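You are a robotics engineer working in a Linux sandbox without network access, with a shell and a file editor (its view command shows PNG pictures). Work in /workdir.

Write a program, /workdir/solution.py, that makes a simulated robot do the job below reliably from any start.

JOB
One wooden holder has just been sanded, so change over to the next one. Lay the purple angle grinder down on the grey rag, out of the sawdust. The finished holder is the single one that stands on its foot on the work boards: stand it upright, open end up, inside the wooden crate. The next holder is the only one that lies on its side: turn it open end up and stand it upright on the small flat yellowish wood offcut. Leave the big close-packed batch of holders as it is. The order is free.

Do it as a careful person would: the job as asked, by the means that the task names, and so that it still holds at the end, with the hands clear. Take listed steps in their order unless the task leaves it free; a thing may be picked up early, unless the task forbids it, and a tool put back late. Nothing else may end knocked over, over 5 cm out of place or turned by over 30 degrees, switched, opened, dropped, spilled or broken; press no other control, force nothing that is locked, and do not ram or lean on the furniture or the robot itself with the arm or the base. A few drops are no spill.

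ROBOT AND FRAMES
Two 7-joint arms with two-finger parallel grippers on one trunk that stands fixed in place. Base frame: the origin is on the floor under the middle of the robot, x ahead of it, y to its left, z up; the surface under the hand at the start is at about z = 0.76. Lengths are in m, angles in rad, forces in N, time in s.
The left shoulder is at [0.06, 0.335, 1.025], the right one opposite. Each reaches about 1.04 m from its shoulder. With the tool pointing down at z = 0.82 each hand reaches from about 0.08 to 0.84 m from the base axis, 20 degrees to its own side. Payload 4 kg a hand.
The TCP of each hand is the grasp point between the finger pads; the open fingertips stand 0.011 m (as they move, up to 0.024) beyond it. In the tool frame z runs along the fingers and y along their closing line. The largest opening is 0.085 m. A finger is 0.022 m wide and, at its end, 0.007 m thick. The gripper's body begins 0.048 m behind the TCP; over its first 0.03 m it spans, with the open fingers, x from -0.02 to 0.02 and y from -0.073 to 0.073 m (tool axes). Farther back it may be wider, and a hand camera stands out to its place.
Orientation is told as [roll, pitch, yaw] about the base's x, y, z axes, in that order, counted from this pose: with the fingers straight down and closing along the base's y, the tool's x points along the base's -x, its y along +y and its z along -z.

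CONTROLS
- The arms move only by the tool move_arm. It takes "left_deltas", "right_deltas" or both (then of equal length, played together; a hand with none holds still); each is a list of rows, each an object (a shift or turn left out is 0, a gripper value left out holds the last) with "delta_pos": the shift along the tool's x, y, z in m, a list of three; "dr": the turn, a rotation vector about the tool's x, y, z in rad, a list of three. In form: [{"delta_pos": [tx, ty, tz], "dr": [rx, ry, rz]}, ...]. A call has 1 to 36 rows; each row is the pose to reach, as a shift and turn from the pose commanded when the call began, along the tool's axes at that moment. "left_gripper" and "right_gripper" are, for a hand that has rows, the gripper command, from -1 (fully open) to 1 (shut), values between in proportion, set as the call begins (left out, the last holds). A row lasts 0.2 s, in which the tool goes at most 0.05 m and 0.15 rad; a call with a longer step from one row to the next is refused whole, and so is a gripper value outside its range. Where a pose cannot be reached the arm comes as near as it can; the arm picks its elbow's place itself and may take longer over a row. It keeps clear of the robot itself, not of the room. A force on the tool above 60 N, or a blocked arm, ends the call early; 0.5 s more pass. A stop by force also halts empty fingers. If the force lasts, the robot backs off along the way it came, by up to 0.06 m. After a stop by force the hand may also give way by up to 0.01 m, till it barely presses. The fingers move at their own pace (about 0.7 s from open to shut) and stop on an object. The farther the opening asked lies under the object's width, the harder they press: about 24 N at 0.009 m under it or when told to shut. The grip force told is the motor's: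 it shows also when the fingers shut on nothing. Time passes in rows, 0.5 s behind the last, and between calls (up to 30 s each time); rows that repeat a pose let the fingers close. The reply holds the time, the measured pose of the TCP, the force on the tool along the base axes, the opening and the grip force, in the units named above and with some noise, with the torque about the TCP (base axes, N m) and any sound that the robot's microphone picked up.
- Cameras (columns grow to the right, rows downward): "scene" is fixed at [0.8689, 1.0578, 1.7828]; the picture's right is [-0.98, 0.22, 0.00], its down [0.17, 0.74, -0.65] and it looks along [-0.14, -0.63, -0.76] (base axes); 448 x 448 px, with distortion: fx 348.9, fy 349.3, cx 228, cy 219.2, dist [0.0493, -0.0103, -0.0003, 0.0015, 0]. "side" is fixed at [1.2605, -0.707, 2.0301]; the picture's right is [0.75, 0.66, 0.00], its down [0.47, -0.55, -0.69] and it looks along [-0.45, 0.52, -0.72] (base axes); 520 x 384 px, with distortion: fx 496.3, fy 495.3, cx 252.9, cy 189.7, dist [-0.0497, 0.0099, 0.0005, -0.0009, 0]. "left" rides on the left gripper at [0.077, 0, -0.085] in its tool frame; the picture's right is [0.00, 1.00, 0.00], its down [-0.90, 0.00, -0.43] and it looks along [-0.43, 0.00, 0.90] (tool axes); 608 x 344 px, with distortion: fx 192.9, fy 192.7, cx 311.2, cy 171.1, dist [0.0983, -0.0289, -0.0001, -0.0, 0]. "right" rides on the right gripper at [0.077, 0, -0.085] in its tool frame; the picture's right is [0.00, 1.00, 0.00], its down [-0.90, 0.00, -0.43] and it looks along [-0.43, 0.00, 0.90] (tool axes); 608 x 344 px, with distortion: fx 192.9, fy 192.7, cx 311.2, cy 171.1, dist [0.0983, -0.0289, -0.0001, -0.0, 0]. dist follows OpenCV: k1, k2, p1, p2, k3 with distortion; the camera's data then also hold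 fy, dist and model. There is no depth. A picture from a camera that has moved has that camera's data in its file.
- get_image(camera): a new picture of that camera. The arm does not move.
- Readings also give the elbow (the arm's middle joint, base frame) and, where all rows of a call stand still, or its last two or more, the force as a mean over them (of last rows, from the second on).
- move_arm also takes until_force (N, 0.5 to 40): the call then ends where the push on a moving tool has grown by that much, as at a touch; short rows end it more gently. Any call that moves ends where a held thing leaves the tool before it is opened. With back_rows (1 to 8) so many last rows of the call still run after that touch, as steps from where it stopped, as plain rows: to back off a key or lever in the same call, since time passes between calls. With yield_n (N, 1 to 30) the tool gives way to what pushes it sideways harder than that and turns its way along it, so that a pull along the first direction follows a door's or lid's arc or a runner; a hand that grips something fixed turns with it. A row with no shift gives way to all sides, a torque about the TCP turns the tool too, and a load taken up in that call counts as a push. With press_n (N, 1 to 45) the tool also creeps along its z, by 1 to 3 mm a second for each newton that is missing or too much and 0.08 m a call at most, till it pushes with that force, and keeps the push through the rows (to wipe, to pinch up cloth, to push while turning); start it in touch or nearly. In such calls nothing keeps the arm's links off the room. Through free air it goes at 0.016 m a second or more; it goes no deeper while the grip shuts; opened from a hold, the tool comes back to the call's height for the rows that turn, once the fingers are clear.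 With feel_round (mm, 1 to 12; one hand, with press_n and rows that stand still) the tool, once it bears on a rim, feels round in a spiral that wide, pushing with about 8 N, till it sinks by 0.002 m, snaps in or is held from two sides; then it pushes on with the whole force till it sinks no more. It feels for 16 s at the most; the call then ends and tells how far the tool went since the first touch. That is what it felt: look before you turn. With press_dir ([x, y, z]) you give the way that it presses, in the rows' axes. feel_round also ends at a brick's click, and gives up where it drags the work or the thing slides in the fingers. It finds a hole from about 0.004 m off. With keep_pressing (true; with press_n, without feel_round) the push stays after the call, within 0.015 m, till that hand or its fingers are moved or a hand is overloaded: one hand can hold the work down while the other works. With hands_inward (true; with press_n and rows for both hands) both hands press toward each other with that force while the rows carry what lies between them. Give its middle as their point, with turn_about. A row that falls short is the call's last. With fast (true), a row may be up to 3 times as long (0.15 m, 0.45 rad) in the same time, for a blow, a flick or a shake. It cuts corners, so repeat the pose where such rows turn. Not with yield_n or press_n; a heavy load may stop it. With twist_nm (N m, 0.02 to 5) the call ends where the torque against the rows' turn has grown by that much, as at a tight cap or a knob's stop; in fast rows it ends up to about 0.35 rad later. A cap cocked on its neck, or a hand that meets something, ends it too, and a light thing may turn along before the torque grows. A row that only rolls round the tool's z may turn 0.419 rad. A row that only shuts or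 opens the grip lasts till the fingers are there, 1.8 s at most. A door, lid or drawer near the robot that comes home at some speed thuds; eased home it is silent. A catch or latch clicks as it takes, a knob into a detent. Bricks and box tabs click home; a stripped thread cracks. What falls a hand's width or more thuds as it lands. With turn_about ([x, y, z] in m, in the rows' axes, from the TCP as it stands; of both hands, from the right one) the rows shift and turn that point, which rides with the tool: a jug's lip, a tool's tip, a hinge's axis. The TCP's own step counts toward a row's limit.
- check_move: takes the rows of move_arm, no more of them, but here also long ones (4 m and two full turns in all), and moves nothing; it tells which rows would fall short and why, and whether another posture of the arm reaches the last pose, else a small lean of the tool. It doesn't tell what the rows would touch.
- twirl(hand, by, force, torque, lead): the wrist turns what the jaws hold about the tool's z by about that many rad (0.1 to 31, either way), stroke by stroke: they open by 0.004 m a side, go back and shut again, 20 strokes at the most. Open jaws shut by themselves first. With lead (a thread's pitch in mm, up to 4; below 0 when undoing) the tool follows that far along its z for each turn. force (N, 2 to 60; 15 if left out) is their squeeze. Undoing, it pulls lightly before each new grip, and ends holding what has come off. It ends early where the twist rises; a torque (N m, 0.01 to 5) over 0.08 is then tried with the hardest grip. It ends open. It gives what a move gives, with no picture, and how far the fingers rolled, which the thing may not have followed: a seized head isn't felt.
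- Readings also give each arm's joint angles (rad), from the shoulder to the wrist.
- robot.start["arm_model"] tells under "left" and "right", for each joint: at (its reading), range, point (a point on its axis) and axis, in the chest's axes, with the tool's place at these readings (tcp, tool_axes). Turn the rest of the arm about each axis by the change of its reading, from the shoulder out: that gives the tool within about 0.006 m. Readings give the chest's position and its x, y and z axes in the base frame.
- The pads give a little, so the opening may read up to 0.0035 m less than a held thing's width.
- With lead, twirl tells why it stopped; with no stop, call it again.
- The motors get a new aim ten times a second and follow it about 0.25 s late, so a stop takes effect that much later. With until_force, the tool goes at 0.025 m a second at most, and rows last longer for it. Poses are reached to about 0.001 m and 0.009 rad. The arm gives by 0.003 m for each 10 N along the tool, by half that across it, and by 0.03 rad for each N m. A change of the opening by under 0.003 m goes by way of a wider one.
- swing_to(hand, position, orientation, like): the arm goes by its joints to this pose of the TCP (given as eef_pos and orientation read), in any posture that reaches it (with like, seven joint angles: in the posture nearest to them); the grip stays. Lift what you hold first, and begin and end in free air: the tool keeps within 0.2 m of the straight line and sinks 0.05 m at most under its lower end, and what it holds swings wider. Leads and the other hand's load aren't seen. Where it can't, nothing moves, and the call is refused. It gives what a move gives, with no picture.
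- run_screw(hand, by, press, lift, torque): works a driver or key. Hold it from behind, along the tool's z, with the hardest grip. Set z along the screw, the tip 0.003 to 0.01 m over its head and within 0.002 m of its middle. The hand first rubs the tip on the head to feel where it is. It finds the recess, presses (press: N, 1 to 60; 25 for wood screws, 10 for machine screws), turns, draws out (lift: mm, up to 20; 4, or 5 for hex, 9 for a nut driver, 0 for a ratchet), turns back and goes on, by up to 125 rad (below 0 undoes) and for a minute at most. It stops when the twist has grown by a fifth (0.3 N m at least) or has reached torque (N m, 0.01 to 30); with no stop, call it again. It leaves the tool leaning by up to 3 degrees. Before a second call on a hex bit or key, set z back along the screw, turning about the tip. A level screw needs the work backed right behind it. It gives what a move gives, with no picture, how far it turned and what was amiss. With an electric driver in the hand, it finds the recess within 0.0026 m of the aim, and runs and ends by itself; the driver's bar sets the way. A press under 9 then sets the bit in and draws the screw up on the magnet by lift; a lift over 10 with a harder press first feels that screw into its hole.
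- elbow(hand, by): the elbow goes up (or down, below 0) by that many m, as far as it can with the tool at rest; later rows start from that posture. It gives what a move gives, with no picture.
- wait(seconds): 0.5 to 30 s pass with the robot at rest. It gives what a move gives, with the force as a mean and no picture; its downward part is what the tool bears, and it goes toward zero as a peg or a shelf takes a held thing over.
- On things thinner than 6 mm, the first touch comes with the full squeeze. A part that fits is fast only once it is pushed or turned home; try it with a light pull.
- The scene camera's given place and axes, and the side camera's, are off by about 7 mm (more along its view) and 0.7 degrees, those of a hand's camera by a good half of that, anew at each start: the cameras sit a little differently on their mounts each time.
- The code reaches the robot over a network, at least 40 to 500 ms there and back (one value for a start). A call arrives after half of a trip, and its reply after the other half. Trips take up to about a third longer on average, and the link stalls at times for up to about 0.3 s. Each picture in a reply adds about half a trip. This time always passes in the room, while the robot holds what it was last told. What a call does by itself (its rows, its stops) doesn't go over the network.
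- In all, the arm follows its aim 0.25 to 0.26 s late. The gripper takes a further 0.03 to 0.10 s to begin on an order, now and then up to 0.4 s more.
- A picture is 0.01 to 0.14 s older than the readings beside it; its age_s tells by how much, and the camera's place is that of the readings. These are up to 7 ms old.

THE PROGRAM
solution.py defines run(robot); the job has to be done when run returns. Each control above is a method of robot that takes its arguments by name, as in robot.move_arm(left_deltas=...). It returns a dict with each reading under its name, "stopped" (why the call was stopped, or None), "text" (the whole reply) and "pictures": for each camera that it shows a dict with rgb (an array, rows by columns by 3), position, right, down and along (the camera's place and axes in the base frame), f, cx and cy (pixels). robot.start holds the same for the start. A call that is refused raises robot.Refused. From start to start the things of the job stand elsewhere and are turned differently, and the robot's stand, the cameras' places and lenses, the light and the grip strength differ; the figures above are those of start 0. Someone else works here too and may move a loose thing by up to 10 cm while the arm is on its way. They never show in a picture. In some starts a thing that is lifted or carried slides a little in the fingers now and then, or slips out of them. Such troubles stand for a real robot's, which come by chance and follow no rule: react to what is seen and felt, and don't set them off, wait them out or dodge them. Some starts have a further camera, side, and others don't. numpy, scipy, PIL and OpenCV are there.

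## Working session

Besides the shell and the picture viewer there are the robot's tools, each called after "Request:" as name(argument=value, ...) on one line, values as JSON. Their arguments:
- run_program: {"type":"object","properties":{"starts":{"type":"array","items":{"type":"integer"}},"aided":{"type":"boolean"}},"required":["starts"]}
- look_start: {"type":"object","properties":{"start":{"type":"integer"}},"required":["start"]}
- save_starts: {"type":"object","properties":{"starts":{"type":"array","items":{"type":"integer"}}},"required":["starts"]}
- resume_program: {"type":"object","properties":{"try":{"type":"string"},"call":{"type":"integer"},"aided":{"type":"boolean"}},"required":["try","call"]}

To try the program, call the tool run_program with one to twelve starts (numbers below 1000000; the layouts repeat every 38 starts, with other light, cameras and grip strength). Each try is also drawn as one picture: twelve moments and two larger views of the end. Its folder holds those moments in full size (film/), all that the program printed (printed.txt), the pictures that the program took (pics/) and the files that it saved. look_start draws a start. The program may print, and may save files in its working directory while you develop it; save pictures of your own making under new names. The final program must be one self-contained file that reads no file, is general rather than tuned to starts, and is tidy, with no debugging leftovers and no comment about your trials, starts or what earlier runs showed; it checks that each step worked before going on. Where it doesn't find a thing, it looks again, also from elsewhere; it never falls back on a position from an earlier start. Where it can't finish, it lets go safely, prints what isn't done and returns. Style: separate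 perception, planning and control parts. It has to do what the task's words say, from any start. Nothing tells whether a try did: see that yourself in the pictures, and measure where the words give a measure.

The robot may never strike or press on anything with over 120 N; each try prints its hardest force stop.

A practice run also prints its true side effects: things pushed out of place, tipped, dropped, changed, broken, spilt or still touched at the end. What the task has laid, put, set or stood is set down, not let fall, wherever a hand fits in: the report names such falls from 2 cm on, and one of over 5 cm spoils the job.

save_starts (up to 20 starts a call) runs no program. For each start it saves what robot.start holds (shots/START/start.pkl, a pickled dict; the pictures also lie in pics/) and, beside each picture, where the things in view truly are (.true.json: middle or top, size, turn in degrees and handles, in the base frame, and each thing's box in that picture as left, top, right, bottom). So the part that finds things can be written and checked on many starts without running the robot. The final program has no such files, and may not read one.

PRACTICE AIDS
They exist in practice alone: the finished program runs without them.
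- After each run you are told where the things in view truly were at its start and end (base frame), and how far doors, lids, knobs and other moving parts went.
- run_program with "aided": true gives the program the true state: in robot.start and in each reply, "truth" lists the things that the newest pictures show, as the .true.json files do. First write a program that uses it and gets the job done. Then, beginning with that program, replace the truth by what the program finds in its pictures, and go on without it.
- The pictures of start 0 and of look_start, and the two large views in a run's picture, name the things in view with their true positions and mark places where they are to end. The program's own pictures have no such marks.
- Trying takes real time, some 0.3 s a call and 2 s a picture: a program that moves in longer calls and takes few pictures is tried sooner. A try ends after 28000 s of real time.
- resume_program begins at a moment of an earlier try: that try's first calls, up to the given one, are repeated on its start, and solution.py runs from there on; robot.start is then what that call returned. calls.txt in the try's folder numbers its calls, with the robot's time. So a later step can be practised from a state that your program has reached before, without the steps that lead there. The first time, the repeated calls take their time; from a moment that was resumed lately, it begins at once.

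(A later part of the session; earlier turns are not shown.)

Request:
run_program(starts=[38,39,41,44,45,46,49,50,57,62,64,65], aided=true)

```text
start 38: the program ran to its end; ended at 586 s after 297 calls; force stops 0; side effects: none; picture: runs/020_start38/film.png
truly, at the start (base frame, m): angle grinder middle [0.764, -0.038, 0.816], turned -4.0 degrees; grey rag middle [0.6, 0.189, 0.795]; rough wooden holder middle [1.019, 0.22, 0.841], turned -29.0 degrees; crate top [0.883, 0.653, 0.794], turned 83.0 degrees; rough wooden holder middle [0.635, 0.82, 0.814], turned -160.0 degrees; wood offcut middle [0.509, 0.427, 0.793], turned -111.0 degrees; speed dial middle [0.689, -0.068, 0.807], turned to 90.0 degrees (shut 0.0, open 180.0); wooden crate middle [0.883, 0.653, 0.887], turned 83.0 degrees
truly, at the end (base frame, m): angle grinder middle [0.602, 0.182, 0.816], turned 46.0 degrees; grey rag middle [0.597, 0.189, 0.79]; rough wooden holder middle [0.917, 0.605, 0.853], turned 18.0 degrees; crate top [0.883, 0.653, 0.794], turned 83.0 degrees; rough wooden holder middle [0.512, 0.427, 0.863], turned 159.0 degrees; wood offcut middle [0.509, 0.427, 0.793], turned -111.0 degrees; sanded wooden holder middle [0.453, -0.454, 0.819], turned 91.0 degrees; sanded wooden holder middle [0.381, -0.44, 0.819], turned -89.0 degrees; sanded wooden holder middle [0.456, -0.535, 0.819], turned 0.0 degrees; sanded wooden holder middle [0.529, -0.461, 0.819], turned -180.0 degrees; sanded wooden holder middle [0.453, -0.374, 0.819], turned 179.0 degrees; sanded wooden holder middle [0.384, -0.526, 0.819], turned 0.0 degrees; sanded wooden holder middle [0.533, -0.537, 0.819], turned -90.0 degrees; sanded wooden holder middle [0.461, -0.613, 0.819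], turned -91.0 degrees; sanded wooden holder middle [0.605, -0.452, 0.819], turned -90.0 degrees; sanded wooden holder middle [0.388, -0.607, 0.819], turned -90.0 degrees
truly, parts that move: speed dial turns from 0 (shut) to 180 (open) degrees: 90 at the start, 90 to 90 on the way, 90 at the end; sanding pad turns from 0 (shut) to 360 (open) degrees: -0 at the start, -159.1 to 0.7 on the way, -158.9 at the end; grinder switch slides from 0 (shut) to 12 (open) mm: -0 at the start, -0 to -0 on the way, -0 at the end; spindle lock button slides from 0 (shut) to 4 (open) mm: -0 at the start, -0 to -0 on the way, -0 at the end

start 39: the program ran to its end; ended at 660 s after 317 calls; force stops 0; side effects: none; picture: runs/020_start39/film.png
truly, at the start (base frame, m): angle grinder middle [0.764, -0.038, 0.816], turned -4.0 degrees; grey rag middle [0.6, 0.189, 0.795]; rough wooden holder middle [0.98, 0.189, 0.841], turned 22.0 degrees; crate top [0.972, 0.514, 0.794], turned 173.0 degrees; rough wooden holder middle [0.635, 0.82, 0.814], turned -160.0 degrees; wood offcut middle [0.453, 0.491, 0.793], turned -57.0 degrees; sanded wooden holder middle [0.529, -0.461, 0.819], turned -180.0 degrees; sanded wooden holder middle [0.533, -0.537, 0.819], turned -90.0 degrees; sanded wooden holder middle [0.453, -0.454, 0.819], turned 91.0 degrees; sanded wooden holder middle [0.456, -0.535, 0.819], turned 0.0 degrees; sanded wooden holder middle [0.605, -0.452, 0.819], turned -90.0 degrees; sanded wooden holder middle [0.611, -0.533, 0.819], turned 0.0 degrees; sanded wooden holder middle [0.453, -0.374, 0.819], turned 179.0 degrees; sanded wooden holder middle [0.384, -0.526, 0.819], turned 0.0 degrees; sanded wooden holder middle [0.381, -0.44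, 0.819], turned -89.0 degrees; sanded wooden holder middle [0.461, -0.613, 0.819], turned -91.0 degrees
truly, at the end (base frame, m): angle grinder middle [0.597, 0.182, 0.816], turned 46.0 degrees; grey rag middle [0.599, 0.189, 0.79]; rough wooden holder middle [0.98, 0.547, 0.853], turned -60.0 degrees; crate top [0.972, 0.514, 0.794], turned 173.0 degrees; rough wooden holder middle [0.452, 0.495, 0.863], turned 32.0 degrees; wood offcut middle [0.453, 0.491, 0.793], turned -57.0 degrees; sanded wooden holder middle [0.453, -0.454, 0.819], turned 91.0 degrees; sanded wooden holder middle [0.381, -0.44, 0.819], turned -89.0 degrees; sanded wooden holder middle [0.456, -0.535, 0.819], turned 0.0 degrees; sanded wooden holder middle [0.529, -0.461, 0.819], turned -180.0 degrees; sanded wooden holder middle [0.453, -0.374, 0.819], turned 179.0 degrees; sanded wooden holder middle [0.384, -0.526, 0.819], turned 0.0 degrees; sanded wooden holder middle [0.533, -0.537, 0.819], turned -90.0 degrees; sanded wooden holder middle [0.461, -0.613, 0.819], turned -91.0 degrees; sanded wooden holder middle [0.605, -0.452, 0.819], turned -90.0 degrees; sanded wooden holder middle [0.388, -0.607, 0.819], turned -90.0 degrees
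truly, parts that move: sanding pad turns from 0 (shut) to 360 (open) degrees: -0 at the start, -220.6 to -0 on the way, -220.6 at the end; grinder switch slides from 0 (shut) to 12 (open) mm: -0 at the start, -0 to -0 on the way, -0 at the end; speed dial turns from 0 (shut) to 180 (open) degrees: 90 at the start, 90 to 90 on the way, 90 at the end; spindle lock button slides from 0 (shut) to 4 (open) mm: -0 at the start, -0 to -0 on the way, -0 at the end
50    SOUND 50 heard thud
52    STOP 52 move_arm stopped in row 1 (left hand): the held thing left the tool; the commanded pose is now the measured one
52 Trouble with standing the finished holder in the crate: the arm was stopped: stopped in row 1 (left hand): the held thing left the tool; the commanded pose is now the measured one.

start 41: the program ran to its end; ended at 503 s after 247 calls; force stops 0; side effects: none; picture: runs/020_start41/film.png
truly, at the start (base frame, m): angle grinder middle [0.764, -0.038, 0.816], turned -4.0 degrees; grey rag middle [0.6, 0.189, 0.795]; rough wooden holder middle [0.868, 0.124, 0.841], turned -29.0 degrees; crate top [0.812, 0.523, 0.794], turned -163.0 degrees; rough wooden holder middle [0.635, 0.82, 0.814], turned -160.0 degrees; wood offcut middle [0.502, 0.76, 0.793], turned -35.0 degrees; speed dial middle [0.689, -0.068, 0.807], turned to 90.0 degrees (shut 0.0, open 180.0)
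truly, at the end (base frame, m): angle grinder middle [0.608, 0.181, 0.817], turned 16.0 degrees; grey rag middle [0.6, 0.189, 0.791]; rough wooden holder middle [0.809, 0.521, 0.853], turned 14.0 degrees; crate top [0.812, 0.523, 0.794], turned -163.0 degrees; rough wooden holder middle [0.502, 0.759, 0.863], turned 168.0 degrees; wood offcut middle [0.502, 0.76, 0.793], turned -35.0 degrees; sanded wooden holder middle [0.453, -0.454, 0.819], turned 91.0 degrees; sanded wooden holder middle [0.381, -0.44, 0.819], turned -89.0 degrees; sanded wooden holder middle [0.456, -0.535, 0.819], turned 0.0 degrees; sanded wooden holder middle [0.529, -0.461, 0.819], turned -180.0 degrees; sanded wooden holder middle [0.453, -0.374, 0.819], turned 179.0 degrees; sanded wooden holder middle [0.384, -0.526, 0.819], turned 0.0 degrees; sanded wooden holder middle [0.533, -0.537, 0.819], turned -90.0 degrees; sanded wooden holder middle [0.461, -0.613, 0.819], turned -91.0 degrees; sanded wooden holder middle [0.605, -0.452, 0.819], turned -90.0 degrees; sanded wooden holder middle [0.388, -0.607, 0.819], turned -90.0 degrees
truly, parts that move: speed dial turns from 0 (shut) to 180 (open) degrees: 90 at the start, 90 to 90 on the way, 90 at the end; sanding pad turns from 0 (shut) to 360 (open) degrees: -0 at the start, -167.5 to 0.5 on the way, -167.5 at the end; grinder switch slides from 0 (shut) to 12 (open) mm: -0 at the start, -0 to -0 on the way, -0 at the end; spindle lock button slides from 0 (shut) to 4 (open) mm: -0 at the start, -0 to -0 on the way, -0 at the end

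start 44: the program ran to its end; ended at 448 s after 260 calls; force stops 0; side effects: none; picture: runs/020_start44/film.png
truly, at the start (base frame, m): angle grinder middle [0.764, -0.038, 0.816], turned -4.0 degrees; grey rag middle [0.6, 0.189, 0.795]; rough wooden holder middle [0.9, 0.118, 0.841], turned -168.0 degrees; crate top [0.944, 0.486, 0.794], turned -126.0 degrees; rough wooden holder middle [0.635, 0.82, 0.814], turned -160.0 degrees; wood offcut middle [0.466, 0.545, 0.793], turned 177.0 degrees; sanded wooden holder middle [0.381, -0.44, 0.819], turned -89.0 degrees; sanded wooden holder middle [0.453, -0.454, 0.819], turned 91.0 degrees; sanded wooden holder middle [0.384, -0.526, 0.819], turned 0.0 degrees; sanded wooden holder middle [0.453, -0.374, 0.819], turned 179.0 degrees; sanded wooden holder middle [0.456, -0.535, 0.819], turned 0.0 degrees; sanded wooden holder middle [0.529, -0.461, 0.819], turned -180.0 degrees; sanded wooden holder middle [0.388, -0.607, 0.819], turned -90.0 degrees; sanded wooden holder middle [0.533, -0.537, 0.819], turned -90.0 degrees; sanded wooden holder middle [0.461, -0.613, 0.819], turned -91.0 degrees; sanded wooden holder middle [0.605, -0.452, 0.819], turned -90.0 degrees
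truly, at the end (base frame, m): angle grinder middle [0.602, 0.179, 0.816], turned 42.0 degrees; grey rag middle [0.597, 0.188, 0.791]; rough wooden holder middle [0.948, 0.458, 0.853], turned -172.0 degrees; crate top [0.944, 0.486, 0.794], turned -126.0 degrees; rough wooden holder middle [0.467, 0.545, 0.863], turned 177.0 degrees; wood offcut middle [0.466, 0.545, 0.793], turned 177.0 degrees; sanded wooden holder middle [0.453, -0.454, 0.819], turned 91.0 degrees; sanded wooden holder middle [0.381, -0.44, 0.819], turned -89.0 degrees; sanded wooden holder middle [0.456, -0.535, 0.819], turned 0.0 degrees; sanded wooden holder middle [0.529, -0.461, 0.819], turned -180.0 degrees; sanded wooden holder middle [0.453, -0.374, 0.819], turned 179.0 degrees; sanded wooden holder middle [0.384, -0.526, 0.819], turned 0.0 degrees; sanded wooden holder middle [0.533, -0.537, 0.819], turned -90.0 degrees; sanded wooden holder middle [0.461, -0.613, 0.819], turned -91.0 degrees; sanded wooden holder middle [0.605, -0.452, 0.819], turned -90.0 degrees; sanded wooden holder middle [0.388, -0.607, 0.819], turned -90.0 degrees
truly, parts that move: sanding pad turns from 0 (shut) to 360 (open) degrees: -0 at the start, -156.8 to 0.3 on the way, -156.8 at the end; grinder switch slides from 0 (shut) to 12 (open) mm: -0 at the start, -0 to -0 on the way, -0 at the end; speed dial turns from 0 (shut) to 180 (open) degrees: 90 at the start, 90 to 90 on the way, 90 at the end; spindle lock button slides from 0 (shut) to 4 (open) mm: -0 at the start, -0 to -0 on the way, -0 at the end

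start 45: the program ran to its end; ended at 924 s after 495 calls; force stops 0; side effects: none; picture: runs/020_start45/film.png
truly, at the start (base frame, m): angle grinder middle [0.764, -0.038, 0.816], turned -4.0 degrees; grey rag middle [0.6, 0.189, 0.795]; rough wooden holder middle [0.942, 0.142, 0.841], turned 29.0 degrees; crate top [0.95, 0.538, 0.794], turned -31.0 degrees; rough wooden holder middle [0.635, 0.82, 0.814], turned -160.0 degrees; wood offcut middle [0.365, 0.488, 0.793], turned -120.0 degrees; sanded wooden holder middle [0.529, -0.461, 0.819], turned -180.0 degrees; sanded wooden holder middle [0.453, -0.454, 0.819], turned 91.0 degrees; sanded wooden holder middle [0.533, -0.537, 0.819], turned -90.0 degrees; sanded wooden holder middle [0.456, -0.535, 0.819], turned 0.0 degrees; sanded wooden holder middle [0.605, -0.452, 0.819], turned -90.0 degrees; sanded wooden holder middle [0.611, -0.533, 0.819], turned 0.0 degrees; sanded wooden holder middle [0.453, -0.374, 0.819], turned 179.0 degrees; sanded wooden holder middle [0.381, -0.44, 0.819], turned -89.0 degrees; sanded wooden holder middle [0.384, -0.526, 0.819], turned 0.0 degrees; sanded wooden holder middle [0.461, -0.613, 0.819], turned -91.0 degrees
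truly, at the end (base frame, m): angle grinder middle [0.593, 0.179, 0.816], turned 45.0 degrees; grey rag middle [0.596, 0.189, 0.79]; rough wooden holder middle [0.953, 0.582, 0.853], turned 105.0 degrees; crate top [0.95, 0.538, 0.794], turned -31.0 degrees; rough wooden holder middle [0.366, 0.488, 0.863], turned 8.0 degrees; wood offcut middle [0.365, 0.488, 0.793], turned -120.0 degrees; sanded wooden holder middle [0.453, -0.454, 0.819], turned 91.0 degrees; sanded wooden holder middle [0.381, -0.44, 0.819], turned -89.0 degrees; sanded wooden holder middle [0.456, -0.535, 0.819], turned 0.0 degrees; sanded wooden holder middle [0.529, -0.461, 0.819], turned -180.0 degrees; sanded wooden holder middle [0.453, -0.374, 0.819], turned 179.0 degrees; sanded wooden holder middle [0.384, -0.526, 0.819], turned 0.0 degrees; sanded wooden holder middle [0.533, -0.537, 0.819], turned -90.0 degrees; sanded wooden holder middle [0.461, -0.613, 0.819], turned -91.0 degrees; sanded wooden holder middle [0.605, -0.452, 0.819], turned -90.0 degrees; sanded wooden holder middle [0.388, -0.607, 0.819], turned -90.0 degrees
truly, parts that move: sanding pad turns from 0 (shut) to 360 (open) degrees: -0 at the start, -194.7 to 0.2 on the way, -194.5 at the end; grinder switch slides from 0 (shut) to 12 (open) mm: -0 at the start, -0 to -0 on the way, -0 at the end; speed dial turns from 0 (shut) to 180 (open) degrees: 90 at the start, 90 to 90 on the way, 90 at the end; spindle lock button slides from 0 (shut) to 4 (open) mm: -0 at the start, -0 to -0 on the way, -0 at the end
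51 Trouble with standing the finished holder in the crate: the holder has slid to the ends of the fingers.
83    STOP 83 move_arm stopped in row 6 (left hand): the held thing left the tool; the commanded pose is now the measured one
83 Trouble with standing the finished holder in the crate: the arm was stopped: stopped in row 6 (left hand): the held thing left the tool; the commanded pose is now the measured one.
239    STOP 239 move_arm stopped in row 10 (left hand): the held thing left the tool; the commanded pose is now the measured one
239    SOUND 239 heard thud
239 Trouble with standing the next holder on the offcut: the arm was stopped: stopped in row 10 (left hand): the held thing left the tool; the commanded pose is now the measured one.
291    REFUSED swing_to it found no way there; nothing moved
295    REFUSED swing_to it found no way there; nothing moved
296    REFUSED swing_to it found no way there; nothing moved
297    REFUSED swing_to it found no way there; nothing moved
297 Trouble with standing the next holder on the offcut: the arm cannot get there.

start 46: the program ran to its end; ended at 478 s after 259 calls; force stops 0; side effects: none; picture: runs/020_start46/film.png
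truly, at the start (base frame, m): angle grinder middle [0.764, -0.038, 0.816], turned -4.0 degrees; grey rag middle [0.6, 0.189, 0.795]; rough wooden holder middle [0.853, 0.134, 0.841], turned -74.0 degrees; crate top [0.909, 0.545, 0.794], turned 14.0 degrees; rough wooden holder middle [0.635, 0.82, 0.814], turned -160.0 degrees; wood offcut middle [0.568, 0.424, 0.793], turned 166.0 degrees; sanded wooden holder middle [0.529, -0.461, 0.819], turned -180.0 degrees; sanded wooden holder middle [0.533, -0.537, 0.819], turned -90.0 degrees; sanded wooden holder middle [0.453, -0.454, 0.819], turned 91.0 degrees; sanded wooden holder middle [0.456, -0.535, 0.819], turned 0.0 degrees; sanded wooden holder middle [0.605, -0.452, 0.819], turned -90.0 degrees; sanded wooden holder middle [0.611, -0.533, 0.819], turned 0.0 degrees; sanded wooden holder middle [0.453, -0.374, 0.819], turned 179.0 degrees; sanded wooden holder middle [0.384, -0.526, 0.819], turned 0.0 degrees; sanded wooden holder middle [0.381, -0.44, 0.819], turned -89.0 degrees; sanded wooden holder middle [0.461, -0.613, 0.819], turned -91.0 degrees
truly, at the end (base frame, m): angle grinder middle [0.595, 0.183, 0.816], turned 44.0 degrees; grey rag middle [0.597, 0.189, 0.79]; rough wooden holder middle [0.889, 0.54, 0.853], turned -58.0 degrees; crate top [0.909, 0.545, 0.794], turned 14.0 degrees; rough wooden holder middle [0.569, 0.425, 0.863], turned 166.0 degrees; wood offcut middle [0.568, 0.424, 0.793], turned 166.0 degrees; sanded wooden holder middle [0.453, -0.454, 0.819], turned 91.0 degrees; sanded wooden holder middle [0.381, -0.44, 0.819], turned -89.0 degrees; sanded wooden holder middle [0.456, -0.535, 0.819], turned 0.0 degrees; sanded wooden holder middle [0.529, -0.461, 0.819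], turned -180.0 degrees; sanded wooden holder middle [0.453, -0.374, 0.819], turned 179.0 degrees; sanded wooden holder middle [0.384, -0.526, 0.819], turned 0.0 degrees; sanded wooden holder middle [0.533, -0.537, 0.819], turned -90.0 degrees; sanded wooden holder middle [0.461, -0.613, 0.819], turned -91.0 degrees; sanded wooden holder middle [0.605, -0.452, 0.819], turned -90.0 degrees; sanded wooden holder middle [0.388, -0.607, 0.819], turned -90.0 degrees
truly, parts that move: sanding pad turns from 0 (shut) to 360 (open) degrees: -0 at the start, -145 to -0 on the way, -145 at the end; grinder switch slides from 0 (shut) to 12 (open) mm: -0 at the start, -0 to -0 on the way, -0 at the end; speed dial turns from 0 (shut) to 180 (open) degrees: 90 at the start, 90 to 90 on the way, 90 at the end; spindle lock button slides from 0 (shut) to 4 (open) mm: -0 at the start, -0 to -0 on the way, -0 at the end

start 49: the program ran to its end; ended at 1110 s after 610 calls; force stops 0; side effects: none; picture: runs/020_start49/film.png
truly, at the start (base frame, m): angle grinder middle [0.764, -0.038, 0.816], turned -4.0 degrees; grey rag middle [0.6, 0.189, 0.795]; rough wooden holder middle [0.854, 0.098, 0.841], turned -174.0 degrees; crate top [0.923, 0.375, 0.794], turned -179.0 degrees; rough wooden holder middle [0.635, 0.82, 0.814], turned -160.0 degrees; wood offcut middle [0.336, 0.435, 0.793], turned 70.0 degrees; speed dial middle [0.689, -0.068, 0.807], turned to 90.0 degrees (shut 0.0, open 180.0)
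truly, at the end (base frame, m): angle grinder middle [0.6, 0.178, 0.816], turned 65.0 degrees; grey rag middle [0.598, 0.188, 0.789]; rough wooden holder middle [0.942, 0.335, 0.853], turned -126.0 degrees; crate top [0.923, 0.375, 0.794], turned -179.0 degrees; rough wooden holder middle [0.337, 0.436, 0.863], turned -171.0 degrees; wood offcut middle [0.336, 0.435, 0.793], turned 70.0 degrees; sanded wooden holder middle [0.453, -0.454, 0.819], turned 91.0 degrees; sanded wooden holder middle [0.381, -0.44, 0.819], turned -89.0 degrees; sanded wooden holder middle [0.456, -0.535, 0.819], turned 0.0 degrees; sanded wooden holder middle [0.529, -0.461, 0.819], turned -180.0 degrees; sanded wooden holder middle [0.453, -0.374, 0.819], turned 179.0 degrees; sanded wooden holder middle [0.384, -0.526, 0.819], turned 0.0 degrees; sanded wooden holder middle [0.533, -0.537, 0.819], turned -90.0 degrees; sanded wooden holder middle [0.461, -0.613, 0.819], turned -91.0 degrees; sanded wooden holder middle [0.605, -0.452, 0.819], turned -90.0 degrees; sanded wooden holder middle [0.388, -0.607, 0.819], turned -90.0 degrees
truly, parts that move: speed dial turns from 0 (shut) to 180 (open) degrees: 90 at the start, 90 to 90 on the way, 90 at the end; sanding pad turns from 0 (shut) to 360 (open) degrees: -0 at the start, -141.3 to 0.4 on the way, -141.3 at the end; grinder switch slides from 0 (shut) to 12 (open) mm: -0 at the start, -0 to -0 on the way, -0 at the end; spindle lock button slides from 0 (shut) to 4 (open) mm: -0 at the start, -0 to -0 on the way, -0 at the end
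44 Trouble with standing the finished holder in the crate: the fingers touched something on the way to the finished holder.
88    STOP 88 move_arm stopped in row 16 (left hand): the held thing left the tool; the commanded pose is now the measured one
88    SOUND 88 heard thud
88 Trouble with standing the finished holder in the crate: the arm was stopped: stopped in row 16 (left hand): the held thing left the tool; the commanded pose is now the measured one.
163    STOP 163 move_arm stopped in row 10 (left hand): the held thing left the tool; the commanded pose is now the measured one
163    SOUND 163 heard thud
163 Trouble with standing the finished holder in the crate: the arm was stopped: stopped in row 10 (left hand): the held thing left the tool; the commanded pose is now the measured one.
177 Putting off standing the finished holder in the crate: the finished holder can be neither lifted where it is nor slid to a better place.
198 Trouble with standing the next holder on the offcut: the holder cannot be put there as it is held.
482 Trouble with standing the finished holder in the crate: the holder has slid to the ends of the fingers.
525    STOP 525 move_arm stopped in row 9 (left hand): the held thing left the tool; the commanded pose is now the measured one
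525 Trouble with standing the finished holder in the crate: the arm was stopped: stopped in row 9 (left hand): the held thing left the tool; the commanded pose is now the measured one.

start 50: the program ran to its end; ended at 715 s after 342 calls; force stops 0; side effects: none; picture: runs/020_start50/film.png
truly, at the start (base frame, m): angle grinder middle [0.764, -0.037, 0.816], turned -4.0 degrees; grey rag middle [0.6, 0.189, 0.795]; rough wooden holder middle [0.843, 0.147, 0.841], turned 44.0 degrees; crate top [0.939, 0.467, 0.794], turned -84.0 degrees; rough wooden holder middle [0.635, 0.82, 0.814], turned -160.0 degrees; wood offcut middle [0.431, 0.352, 0.793], turned -164.0 degrees; sanded wooden holder middle [0.529, -0.461, 0.819], turned -180.0 degrees; sanded wooden holder middle [0.533, -0.537, 0.819], turned -90.0 degrees; sanded wooden holder middle [0.453, -0.454, 0.819], turned 91.0 degrees; sanded wooden holder middle [0.456, -0.535, 0.819], turned 0.0 degrees; sanded wooden holder middle [0.605, -0.452, 0.819], turned -90.0 degrees; sanded wooden holder middle [0.611, -0.533, 0.819], turned 0.0 degrees; sanded wooden holder middle [0.453, -0.374, 0.819], turned 179.0 degrees; sanded wooden holder middle [0.384, -0.526, 0.819], turned 0.0 degrees; sanded wooden holder middle [0.461, -0.613, 0.819], turned -91.0 degrees; sanded wooden holder middle [0.54, -0.62, 0.819], turned 180.0 degrees
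truly, at the end (base frame, m): angle grinder middle [0.596, 0.183, 0.816], turned 44.0 degrees; grey rag middle [0.597, 0.188, 0.79]; rough wooden holder middle [0.933, 0.467, 0.853], turned 98.0 degrees; crate top [0.937, 0.467, 0.794], turned -84.0 degrees; rough wooden holder middle [0.432, 0.351, 0.863], turned 17.0 degrees; wood offcut middle [0.431, 0.352, 0.793], turned -164.0 degrees; sanded wooden holder middle [0.453, -0.454, 0.819], turned 91.0 degrees; sanded wooden holder middle [0.381, -0.44, 0.819], turned -89.0 degrees; sanded wooden holder middle [0.456, -0.535, 0.819], turned 0.0 degrees; sanded wooden holder middle [0.529, -0.461, 0.819], turned -180.0 degrees; sanded wooden holder middle [0.453, -0.374, 0.819], turned 179.0 degrees; sanded wooden holder middle [0.384, -0.526, 0.819], turned 0.0 degrees; sanded wooden holder middle [0.533, -0.537, 0.819], turned -90.0 degrees; sanded wooden holder middle [0.461, -0.613, 0.819], turned -91.0 degrees; sanded wooden holder middle [0.605, -0.452, 0.819], turned -90.0 degrees; sanded wooden holder middle [0.388, -0.607, 0.819], turned -90.0 degrees
truly, parts that move: sanding pad turns from 0 (shut) to 360 (open) degrees: -0 at the start, -44.9 to 0.8 on the way, -44.9 at the end; grinder switch slides from 0 (shut) to 12 (open) mm: -0 at the start, -0 to -0 on the way, -0 at the end; speed dial turns from 0 (shut) to 180 (open) degrees: 90 at the start, 90 to 90 on the way, 90 at the end; spindle lock button slides from 0 (shut) to 4 (open) mm: -0 at the start, -0 to -0 on the way, -0 at the end
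67 Trouble with standing the finished holder in the crate: the finished holder is no longer where it was.

start 57: the program ran to its end; ended at 437 s after 266 calls; force stops 0; side effects: none; picture: runs/020_start57/film.png
truly, at the start (base frame, m): angle grinder middle [0.764, -0.038, 0.816], turned -4.0 degrees; grey rag middle [0.6, 0.189, 0.795]; rough wooden holder middle [0.984, 0.149, 0.841], turned 29.0 degrees; crate top [0.954, 0.496, 0.794], turned 50.0 degrees; rough wooden holder middle [0.635, 0.82, 0.814], turned -160.0 degrees; wood offcut middle [0.588, 0.669, 0.793], turned -30.0 degrees; speed dial middle [0.689, -0.068, 0.807], turned to 90.0 degrees (shut 0.0, open 180.0)
truly, at the end (base frame, m): angle grinder middle [0.6, 0.183, 0.816], turned 43.0 degrees; grey rag middle [0.597, 0.189, 0.79]; rough wooden holder middle [1.033, 0.233, 0.841], turned 24.0 degrees; crate top [0.954, 0.496, 0.794], turned 50.0 degrees; rough wooden holder middle [0.586, 0.669, 0.863], turned 58.0 degrees; wood offcut middle [0.588, 0.669, 0.793], turned -30.0 degrees; sanded wooden holder middle [0.453, -0.454, 0.819], turned 91.0 degrees; sanded wooden holder middle [0.381, -0.44, 0.819], turned -89.0 degrees; sanded wooden holder middle [0.456, -0.535, 0.819], turned 0.0 degrees; sanded wooden holder middle [0.529, -0.461, 0.819], turned -180.0 degrees; sanded wooden holder middle [0.453, -0.374, 0.819], turned 179.0 degrees; sanded wooden holder middle [0.384, -0.526, 0.819], turned 0.0 degrees; sanded wooden holder middle [0.533, -0.537, 0.819], turned -90.0 degrees; sanded wooden holder middle [0.461, -0.613, 0.819], turned -91.0 degrees; sanded wooden holder middle [0.605, -0.452, 0.819], turned -90.0 degrees; sanded wooden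 holder middle [0.388, -0.607, 0.819], turned -90.0 degrees
truly, parts that move: speed dial turns from 0 (shut) to 180 (open) degrees: 90 at the start, 90 to 90 on the way, 90 at the end; sanding pad turns from 0 (shut) to 360 (open) degrees: -0 at the start, -168.7 to -0 on the way, -168.7 at the end; grinder switch slides from 0 (shut) to 12 (open) mm: -0 at the start, -0 to -0 on the way, -0 at the end; spindle lock button slides from 0 (shut) to 4 (open) mm: -0 at the start, -0 to -0 on the way, -0 at the end
42 Trouble with standing the finished holder in the crate: the finished holder is no longer where it was.
59 Putting off standing the finished holder in the crate: the finished holder can be neither lifted where it is nor slid to a better place.
239 Putting off standing the finished holder in the crate: the finished holder can be neither lifted where it is nor slid to a better place.
250 Putting off standing the finished holder in the crate: the finished holder can be neither lifted where it is nor slid to a better place.
266 Not done: standing the finished holder in the crate.

start 62: the program ran to its end; ended at 786 s after 460 calls; force stops 0; side effects: none; picture: runs/020_start62/film.png
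truly, at the start (base frame, m): angle grinder middle [0.764, -0.088, 0.816], turned -4.0 degrees; grey rag middle [0.6, 0.139, 0.795]; rough wooden holder middle [0.951, 0.223, 0.841], turned 41.0 degrees; crate top [0.972, 0.604, 0.794], turned -163.0 degrees; rough wooden holder middle [0.635, 0.77, 0.814], turned -160.0 degrees; wood offcut middle [0.572, 0.592, 0.793], turned 73.0 degrees; sanded wooden holder middle [0.381, -0.49, 0.819], turned -89.0 degrees; sanded wooden holder middle [0.453, -0.424, 0.819], turned 179.0 degrees; sanded wooden holder middle [0.453, -0.504, 0.819], turned 91.0 degrees; sanded wooden holder middle [0.384, -0.576, 0.819], turned 0.0 degrees; sanded wooden holder middle [0.529, -0.511, 0.819], turned -180.0 degrees; sanded wooden holder middle [0.456, -0.585, 0.819], turned 0.0 degrees; sanded wooden holder middle [0.533, -0.587, 0.819], turned -90.0 degrees; sanded wooden holder middle [0.605, -0.502, 0.819], turned -90.0 degrees; sanded wooden holder middle [0.388, -0.657, 0.819], turned -90.0 degrees; sanded wooden holder middle [0.461, -0.663, 0.819], turned -91.0 degrees
truly, at the end (base frame, m): angle grinder middle [0.606, 0.143, 0.816], turned 43.0 degrees; grey rag middle [0.598, 0.138, 0.79]; rough wooden holder middle [0.977, 0.648, 0.853], turned 56.0 degrees; crate top [0.97, 0.602, 0.794], turned -163.0 degrees; rough wooden holder middle [0.572, 0.589, 0.863], turned -17.0 degrees; wood offcut middle [0.572, 0.592, 0.793], turned 73.0 degrees; sanded wooden holder middle [0.453, -0.424, 0.819], turned 179.0 degrees; sanded wooden holder middle [0.453, -0.504, 0.819], turned 91.0 degrees; sanded wooden holder middle [0.381, -0.49, 0.819], turned -89.0 degrees; sanded wooden holder middle [0.529, -0.511, 0.819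], turned -180.0 degrees; sanded wooden holder middle [0.456, -0.585, 0.819], turned 0.0 degrees; sanded wooden holder middle [0.384, -0.576, 0.819], turned 0.0 degrees; sanded wooden holder middle [0.533, -0.587, 0.819], turned -90.0 degrees; sanded wooden holder middle [0.605, -0.502, 0.819], turned -90.0 degrees; sanded wooden holder middle [0.611, -0.583, 0.819], turned 0.0 degrees; sanded wooden holder middle [0.461, -0.663, 0.819], turned -91.0 degrees
truly, parts that move: sanding pad turns from 0 (shut) to 360 (open) degrees: -0 at the start, -208.4 to 0.6 on the way, -208.4 at the end; grinder switch slides from 0 (shut) to 12 (open) mm: -0 at the start, -0 to -0 on the way, -0 at the end; speed dial turns from 0 (shut) to 180 (open) degrees: 90 at the start, 90 to 90 on the way, 90 at the end; spindle lock button slides from 0 (shut) to 4 (open) mm: -0 at the start, -0 to -0 on the way, -0 at the end
89    STOP 89 move_arm stopped in row 9 (left hand): the held thing left the tool; the commanded pose is now the measured one
89 Trouble with standing the finished holder in the crate: the arm was stopped: stopped in row 9 (left hand): the held thing left the tool; the commanded pose is now the measured one.
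256    STOP 256 move_arm stopped in row 2 (left hand): the held thing left the tool; the commanded pose is now the measured one
256 Trouble with standing the next holder on the offcut: the arm was stopped: stopped in row 2 (left hand): the held thing left the tool; the commanded pose is now the measured one.

start 64: the program ran to its end; ended at 580 s after 316 calls; force stops 0; side effects: none; picture: runs/020_start64/film.png
truly, at the start (base frame, m): angle grinder middle [0.764, -0.038, 0.816], turned -4.0 degrees; grey rag middle [0.6, 0.189, 0.795]; rough wooden holder middle [0.761, 0.143, 0.841], turned -35.0 degrees; crate top [0.945, 0.545, 0.794], turned -56.0 degrees; rough wooden holder middle [0.635, 0.82, 0.814], turned -160.0 degrees; wood offcut middle [0.376, 0.683, 0.793], turned 154.0 degrees; grinder switch middle [0.798, -0.046, 0.85], slid to -0.0 (shut 0.0, open 0.012)
truly, at the end (base frame, m): angle grinder middle [0.596, 0.183, 0.816], turned 45.0 degrees; grey rag middle [0.598, 0.189, 0.79]; rough wooden holder middle [0.906, 0.591, 0.853], turned -2.0 degrees; crate top [0.942, 0.543, 0.794], turned -56.0 degrees; rough wooden holder middle [0.38, 0.682, 0.863], turned -154.0 degrees; wood offcut middle [0.376, 0.683, 0.793], turned 154.0 degrees; sanded wooden holder middle [0.453, -0.454, 0.819], turned 91.0 degrees; sanded wooden holder middle [0.381, -0.44, 0.819], turned -89.0 degrees; sanded wooden holder middle [0.456, -0.535, 0.819], turned 0.0 degrees; sanded wooden holder middle [0.529, -0.461, 0.819], turned -180.0 degrees; sanded wooden holder middle [0.453, -0.374, 0.819], turned 179.0 degrees; sanded wooden holder middle [0.384, -0.526, 0.819], turned 0.0 degrees; sanded wooden holder middle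 [0.533, -0.537, 0.819], turned -90.0 degrees; sanded wooden holder middle [0.461, -0.613, 0.819], turned -91.0 degrees; sanded wooden holder middle [0.605, -0.452, 0.819], turned -90.0 degrees; sanded wooden holder middle [0.388, -0.607, 0.819], turned -90.0 degrees
truly, parts that move: grinder switch slides from 0 (shut) to 12 (open) mm: -0 at the start, -0 to -0 on the way, -0 at the end; sanding pad turns from 0 (shut) to 360 (open) degrees: -0 at the start, -162.8 to -0 on the way, -162.8 at the end; speed dial turns from 0 (shut) to 180 (open) degrees: 90 at the start, 90 to 90 on the way, 90 at the end; spindle lock button slides from 0 (shut) to 4 (open) mm: -0 at the start, -0 to -0 on the way, -0 at the end

start 65: the program ran to its end; ended at 413 s after 253 calls; force stops 0; side effects: none; picture: runs/020_start65/film.png
truly, at the start (base frame, m): angle grinder middle [0.764, -0.038, 0.816], turned -4.0 degrees; grey rag middle [0.6, 0.189, 0.795]; rough wooden holder middle [0.755, 0.096, 0.841], turned -90.0 degrees; crate top [0.981, 0.437, 0.794], turned -122.0 degrees; rough wooden holder middle [0.635, 0.82, 0.814], turned -160.0 degrees; wood offcut middle [0.46, 0.553, 0.793], turned 13.0 degrees; sanded wooden holder middle [0.381, -0.44, 0.819], turned -89.0 degrees; sanded wooden holder middle [0.453, -0.454, 0.819], turned 91.0 degrees; sanded wooden holder middle [0.453, -0.374, 0.819], turned 179.0 degrees; sanded wooden holder middle [0.384, -0.526, 0.819], turned 0.0 degrees; sanded wooden holder middle [0.456, -0.535, 0.819], turned 0.0 degrees; sanded wooden holder middle [0.529, -0.461, 0.819], turned -180.0 degrees; sanded wooden holder middle [0.388, -0.607, 0.819], turned -90.0 degrees; sanded wooden holder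 middle [0.533, -0.537, 0.819], turned -90.0 degrees; sanded wooden holder middle [0.461, -0.613, 0.819], turned -91.0 degrees; sanded wooden holder middle [0.605, -0.452, 0.819], turned -90.0 degrees
truly, at the end (base frame, m): angle grinder middle [0.601, 0.176, 0.816], turned 44.0 degrees; grey rag middle [0.599, 0.189, 0.79]; rough wooden holder middle [0.974, 0.391, 0.853], turned -86.0 degrees; crate top [0.981, 0.437, 0.794], turned -122.0 degrees; rough wooden holder middle [0.461, 0.553, 0.863], turned -167.0 degrees; wood offcut middle [0.46, 0.553, 0.793], turned 13.0 degrees; sanded wooden holder middle [0.453, -0.454, 0.819], turned 91.0 degrees; sanded wooden holder middle [0.381, -0.44, 0.819], turned -89.0 degrees; sanded wooden holder middle [0.456, -0.535, 0.819], turned 0.0 degrees; sanded wooden holder middle [0.529, -0.461, 0.819], turned -180.0 degrees; sanded wooden holder middle [0.453, -0.374, 0.819], turned 179.0 degrees; sanded wooden holder middle [0.384, -0.526, 0.819], turned 0.0 degrees; sanded wooden holder middle [0.533, -0.537, 0.819], turned -90.0 degrees; sanded wooden holder middle [0.461, -0.613, 0.819], turned -91.0 degrees; sanded wooden holder middle [0.605, -0.452, 0.819], turned -90.0 degrees; sanded wooden holder middle [0.388, -0.607, 0.819], turned -90.0 degrees
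truly, parts that move: sanding pad turns from 0 (shut) to 360 (open) degrees: -0 at the start, -149.8 to 0.1 on the way, -149.1 at the end; grinder switch slides from 0 (shut) to 12 (open) mm: -0 at the start, -0 to -0 on the way, -0 at the end; speed dial turns from 0 (shut) to 180 (open) degrees: 90 at the start, 90 to 90 on the way, 90 at the end; spindle lock button slides from 0 (shut) to 4 (open) mm: -0 at the start, -0 to -0 on the way, -0 at the end
```

```bash
cd /workdir && sed -n 1,22p runs/020_start57/trace.txt | cut -c1-170; echo ======; awk '$1>=225 && $1<=335 || /Trou|STOP|REF|CHECK/' runs/020_start45/trace.txt | cut -c1-230; echo ======; cut -c1-170 runs/020_start49/trace.txt | sed -n 1,75p
```

```text
   3 swing (0.450,-0.460,1.200 h0 l30^)
   4 swing (0.450,0.460,1.200 h0 l30^)
  33 see crate 0.53 [0.952 0.496 0.784] err[-2, 0, -10] tilt 0/None
  33 find_rag [0.608 0.19 ] area 0.038
  33 see finished 0.52 [0.984 0.15  0.843] err[0, 1, 2] tilt 0/0
  33 see next 0.55 [0.635 0.821 0.816] err[0, 1, 2] tilt 87/87
  33 see offcut 0.74 [0.587 0.668 0.784] err[-1, -1, -9] tilt 0/0
  33 see grinder 0.68 [ 0.76  -0.038  0.818] err[-5, 0, 2] tilt 10/97
  33 plan_holder (0.974,0.144,0.878 h24 l65^) skew 4 -> [0.84  0.148 0.843] rest
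  42 track 0.05 d[0, 4, 0] err[-49, -80, 2] tilt 0/0
Trouble with standing the finished holder in the crate: the finished holder is no longer where it was.
  48 track 0.49 d[0, -1, 0] err[-3, -1, -10] tilt 0/None
  59 see finished 0.61 [1.033 0.233 0.843] err[0, 0, 2] tilt 0/0
Putting off standing the finished holder in the crate: the finished holder can be neither lifted where it is nor slid to a better place.
  60 plan_holder (0.644,0.796,0.825 h110 l33^) skew 0 -> [0.488 0.852 0.816] rest
  68 track 0.47 d[0, 0, 0] err[0, 2, 2] tilt 87/87
  70 feel_towards False left 1mm (0.644,0.797,0.826 h110 l33^)
  71 grasp 0.063
  75 find 0.57 d[0, 0, -1] 1deg err[0, 1, 1] tilt 89/87
  80 find 0.54 d[1, -1, 0] 0deg err[-1, 0, 1] tilt 88/86
  82 feel_towards True left 17mm (0.507,0.834,0.825 h135 l35^)
  85 track 0.45 d[1, 1, 0] err[0, 1, 2] tilt 87/87
======
Trouble with standing the finished holder in the crate: the holder has slid to the ends of the fingers.
   STOP 83 move_arm stopped in row 6 (left hand): the held thing left the tool; the commanded pose is now the measured one
Trouble with standing the finished holder in the crate: the arm was stopped: stopped in row 6 (left hand): the held thing left the tool; the commanded pose is now the measured one.
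 225 find 0.60 d[0, 0, -1] 1deg err[-2, 2, 2] tilt 86/87
 234 find 0.49 d[2, 3, -3] 0deg err[1, 1, 2] tilt 40/41
 235 track 0.63 d[-1, -3, 0] err[1, -3, -9] tilt 0/0
   STOP 239 move_arm stopped in row 10 (left hand): the held thing left the tool; the commanded pose is now the measured one
Trouble with standing the next holder on the offcut: the arm was stopped: stopped in row 10 (left hand): the held thing left the tool; the commanded pose is now the measured one.
 260 see next 0.56 [0.36  0.194 0.816] err[0, -1, 2] tilt 87/87
 263 swing (0.335,0.530,1.180 h-54 l15^)
 266 track 0.79 d[-2, 0, 0] err[0, 0, -9] tilt 0/0
 266 plan_holder (0.342,0.170,0.817 h54 l7^) skew 0 -> [0.367 0.488 0.865] place
 275 track 0.46 d[2, 0, 0] err[1, -1, 2] tilt 87/87
 277 feel_towards False left 1mm (0.344,0.170,0.817 h55 l7^)
 278 grasp 0.0732
 282 find 0.46 d[0, 0, -1] 1deg err[0, 0, 2] tilt 86/87
   CHECK 287 row 8, 9, 10, 11, 12, 13, 14, 15, 16, 17 (row 8: joint 1 at its end (1 is at the shoulder); short by 0.007 m and 0.035 rad
   REFUSED swing_to it found no way there; nothing moved
   REFUSED swing_to it found no way there; nothing moved
   REFUSED swing_to it found no way there; nothing moved
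   REFUSED swing_to it found no way there; nothing moved
Trouble with standing the next holder on the offcut: the arm cannot get there.
 307 find 0.51 d[0, -2, -7] 0deg err[1, -1, 1] tilt 87/86
 309 feel_towards True left 18mm (0.552,0.601,0.826 h88 l8^)
 329 swing (0.396,0.716,1.180 h-29 l30^)
 332 see next 0.56 [0.553 0.628 0.816] err[1, 0, 2] tilt 87/87
 335 track 0.79 d[-2, 0, 0] err[0, 0, -9] tilt 0/0
 335 plan_holder (0.553,0.598,0.817 h90 l7^) skew 0 -> [0.367 0.488 0.865] place
======
   3 swing (0.450,-0.460,1.200 h0 l30^)
   4 swing (0.450,0.460,1.200 h0 l30^)
  36 see crate 0.52 [0.921 0.375 0.785] err[-2, 0, -9] tilt 0/None
  36 find_rag [0.608 0.19 ] area 0.038
  36 see finished 0.51 [0.853 0.099 0.844] err[-1, 1, 3] tilt 0/0
  36 see next 0.54 [0.634 0.822 0.817] err[-1, 2, 3] tilt 87/87
  36 see offcut 0.75 [0.337 0.436 0.785] err[1, 1, -8] tilt 0/0
  36 see grinder 0.69 [ 0.76  -0.036  0.819] err[-5, 2, 3] tilt 10/97
  36 plan_holder (0.853,0.099,0.886 h6 l30^) skew 0 -> [0.901 0.375 0.856] place
  42 track 0.29 d[5, 4, 0] err[-40, -22, 3] tilt 0/0
  44 feel_towards True left 21mm (0.850,0.102,0.905 h-1 l30^)
Trouble with standing the finished holder in the crate: the fingers touched something on the way to the finished holder.
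  51 track 0.51 d[-1, -1, 0] err[-3, -1, -9] tilt 0/None
  65 see finished 0.50 [0.906 0.123 0.844] err[0, 1, 3] tilt 0/0
  65 plan_holder (0.906,0.123,0.886 h5 l45^) skew 0 -> [0.94  0.395 0.856] place
  69 track 0.45 d[-1, -1, 0] err[-2, 1, 3] tilt 0/0
  71 feel_towards False left 1mm (0.905,0.124,0.885 h6 l45^)
  72 grasp 0.0725
  76 find 0.55 d[0, 0, -2] 1deg err[-3, 0, 1] tilt 1/0
  85 find 0.45 d[4, 2, -2] 2deg err[-2, -1, 0] tilt 2/2
  86 track 0.53 d[-1, 1, 0] err[-4, 1, -9] tilt 0/None
   STOP 88 move_arm stopped in row 16 (left hand): the held thing left the tool; the commanded pose is now the measured one
   SOUND 88 heard thud
Trouble with standing the finished holder in the crate: the arm was stopped: stopped in row 16 (left hand): the held thing left the tool; the commanded pose is now the me
  95 track 0.51 d[0, 0, 0] err[-3, 0, -9] tilt 0/None
 110 see finished 0.57 [0.957 0.384 0.829] err[0, 1, 3] tilt 87/87
 110 plan_holder (0.931,0.376,0.838 h17 l33^) skew 0 -> [0.584 0.532 0.817] rest
 116 track 0.54 d[0, -2, 0] err[-1, 0, 3] tilt 87/87
 118 feel_towards False left 1mm (0.932,0.375,0.838 h17 l33^)
 119 grasp 0.063
 123 find 0.68 d[0, 0, -1] 0deg err[-1, 0, 2] tilt 88/87
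 135 find 0.50 d[-1, 5, -2] 3deg err[1, 0, 2] tilt 90/89
 137 feel_towards True left 17mm (0.593,0.502,0.825 h105 l36^)
 140 track 0.48 d[1, 1, 0] err[1, 0, 3] tilt 87/87
 140 plan_holder (0.575,0.574,0.819 h-75 l42v) skew 0 -> [0.94  0.395 0.856] place
 150 track 0.55 d[1, 1, 0] err[1, 1, 3] tilt 87/87
 152 feel_towards False left 0mm (0.575,0.574,0.819 h-74 l42v)
 153 grasp 0.0736
 157 find 0.50 d[0, -1, 0] 0deg err[0, 2, 3] tilt 87/87
   STOP 163 move_arm stopped in row 10 (left hand): the held thing left the tool; the commanded pose is now the measured one
   SOUND 163 heard thud
Trouble with standing the finished holder in the crate: the arm was stopped: stopped in row 10 (left hand): the held thing left the tool; the commanded pose is now the me
 168 track 0.52 d[0, 0, 0] err[-3, 0, -9] tilt 0/None
 177 see finished 0.48 [0.774 0.345 0.843] err[314, -32, 29] tilt 172/87
Putting off standing the finished holder in the crate: the finished holder can be neither lifted where it is nor slid to a better place.
 178 plan_holder (0.643,0.797,0.826 h110 l33^) skew 0 -> [0.52  0.82  0.817] rest
 186 track 0.47 d[1, -1, 0] err[0, 0, 3] tilt 87/87
 188 feel_towards False left 2mm (0.645,0.794,0.825 h110 l33^)
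 189 grasp 0.0629
 193 find 0.60 d[0, 0, -1] 1deg err[0, 0, 1] tilt 89/87
 198 find 0.49 d[5, -5, -33] 4deg err[1, -2, 0] tilt 92/87
Trouble with standing the next holder on the offcut: the holder cannot be put there as it is held.
 200 feel_towards True left 73mm (0.539,0.800,0.858 h135 l34^)
 221 see next 0.50 [0.523 0.819 0.817] err[-1, 2, 3] tilt 87/87
 226 track 0.79 d[-1, 1, 0] err[0, 2, -8] tilt 0/0
 226 plan_holder (0.502,0.840,0.818 h-46 l7^) skew 0 -> [0.337 0.436 0.866] place
 232 track 0.48 d[-1, 1, 0] err[-2, 2, 3] tilt 87/87
 234 feel_towards False left 1mm (0.501,0.841,0.818 h-47 l7^)
 235 grasp 0.0731
 239 find 0.59 d[1, -1, -2] 2deg err[-1, 1, 4] tilt 89/87
 247 find 0.50 d[7, 9, 1] 6deg err[1, 0, 3] tilt 34/33
 248 track 0.66 d[-2, -4, 0] err[-1, -2, -8] tilt 0/0
 255 find 0.46 d[0, 1, 5] 0deg err[0, -1, 2] tilt 0/1
 257 feel_towards True left 18mm (0.339,0.424,0.886 h99 l76v)
 260 track 0.52 d[1, 2, 0] err[1, 2, 3] tilt 0/0
 260 plan_grinder (0.769,-0.037,0.819 h-7 l20^) -> [ 0.561 -0.01   0.819] slide
 270 track 0.64 d[0, -5, 0] err[-5, -2, 3] tilt 10/97
 272 feel_towards False left 1mm (0.769,-0.038,0.819 h-7 l20^)
 273 grasp 0.065
 306 see grinder 0.64 [ 0.565 -0.012  0.819] err[-2, -2, 3] tilt 10/97
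 317 find_rag [0.61  0.188] area 0.037
 317 plan_grinder (0.595,-0.013,0.819 h-3 l15^) -> [0.6   0.178 0.819] place
 327 track 0.51 d[-9, -3, 0] err[-11, -5, 3] tilt 10/97
 329 feel_towards False left 1mm (0.595,-0.014,0.818 h-3 l15^)
 330 grasp 0.0651
```

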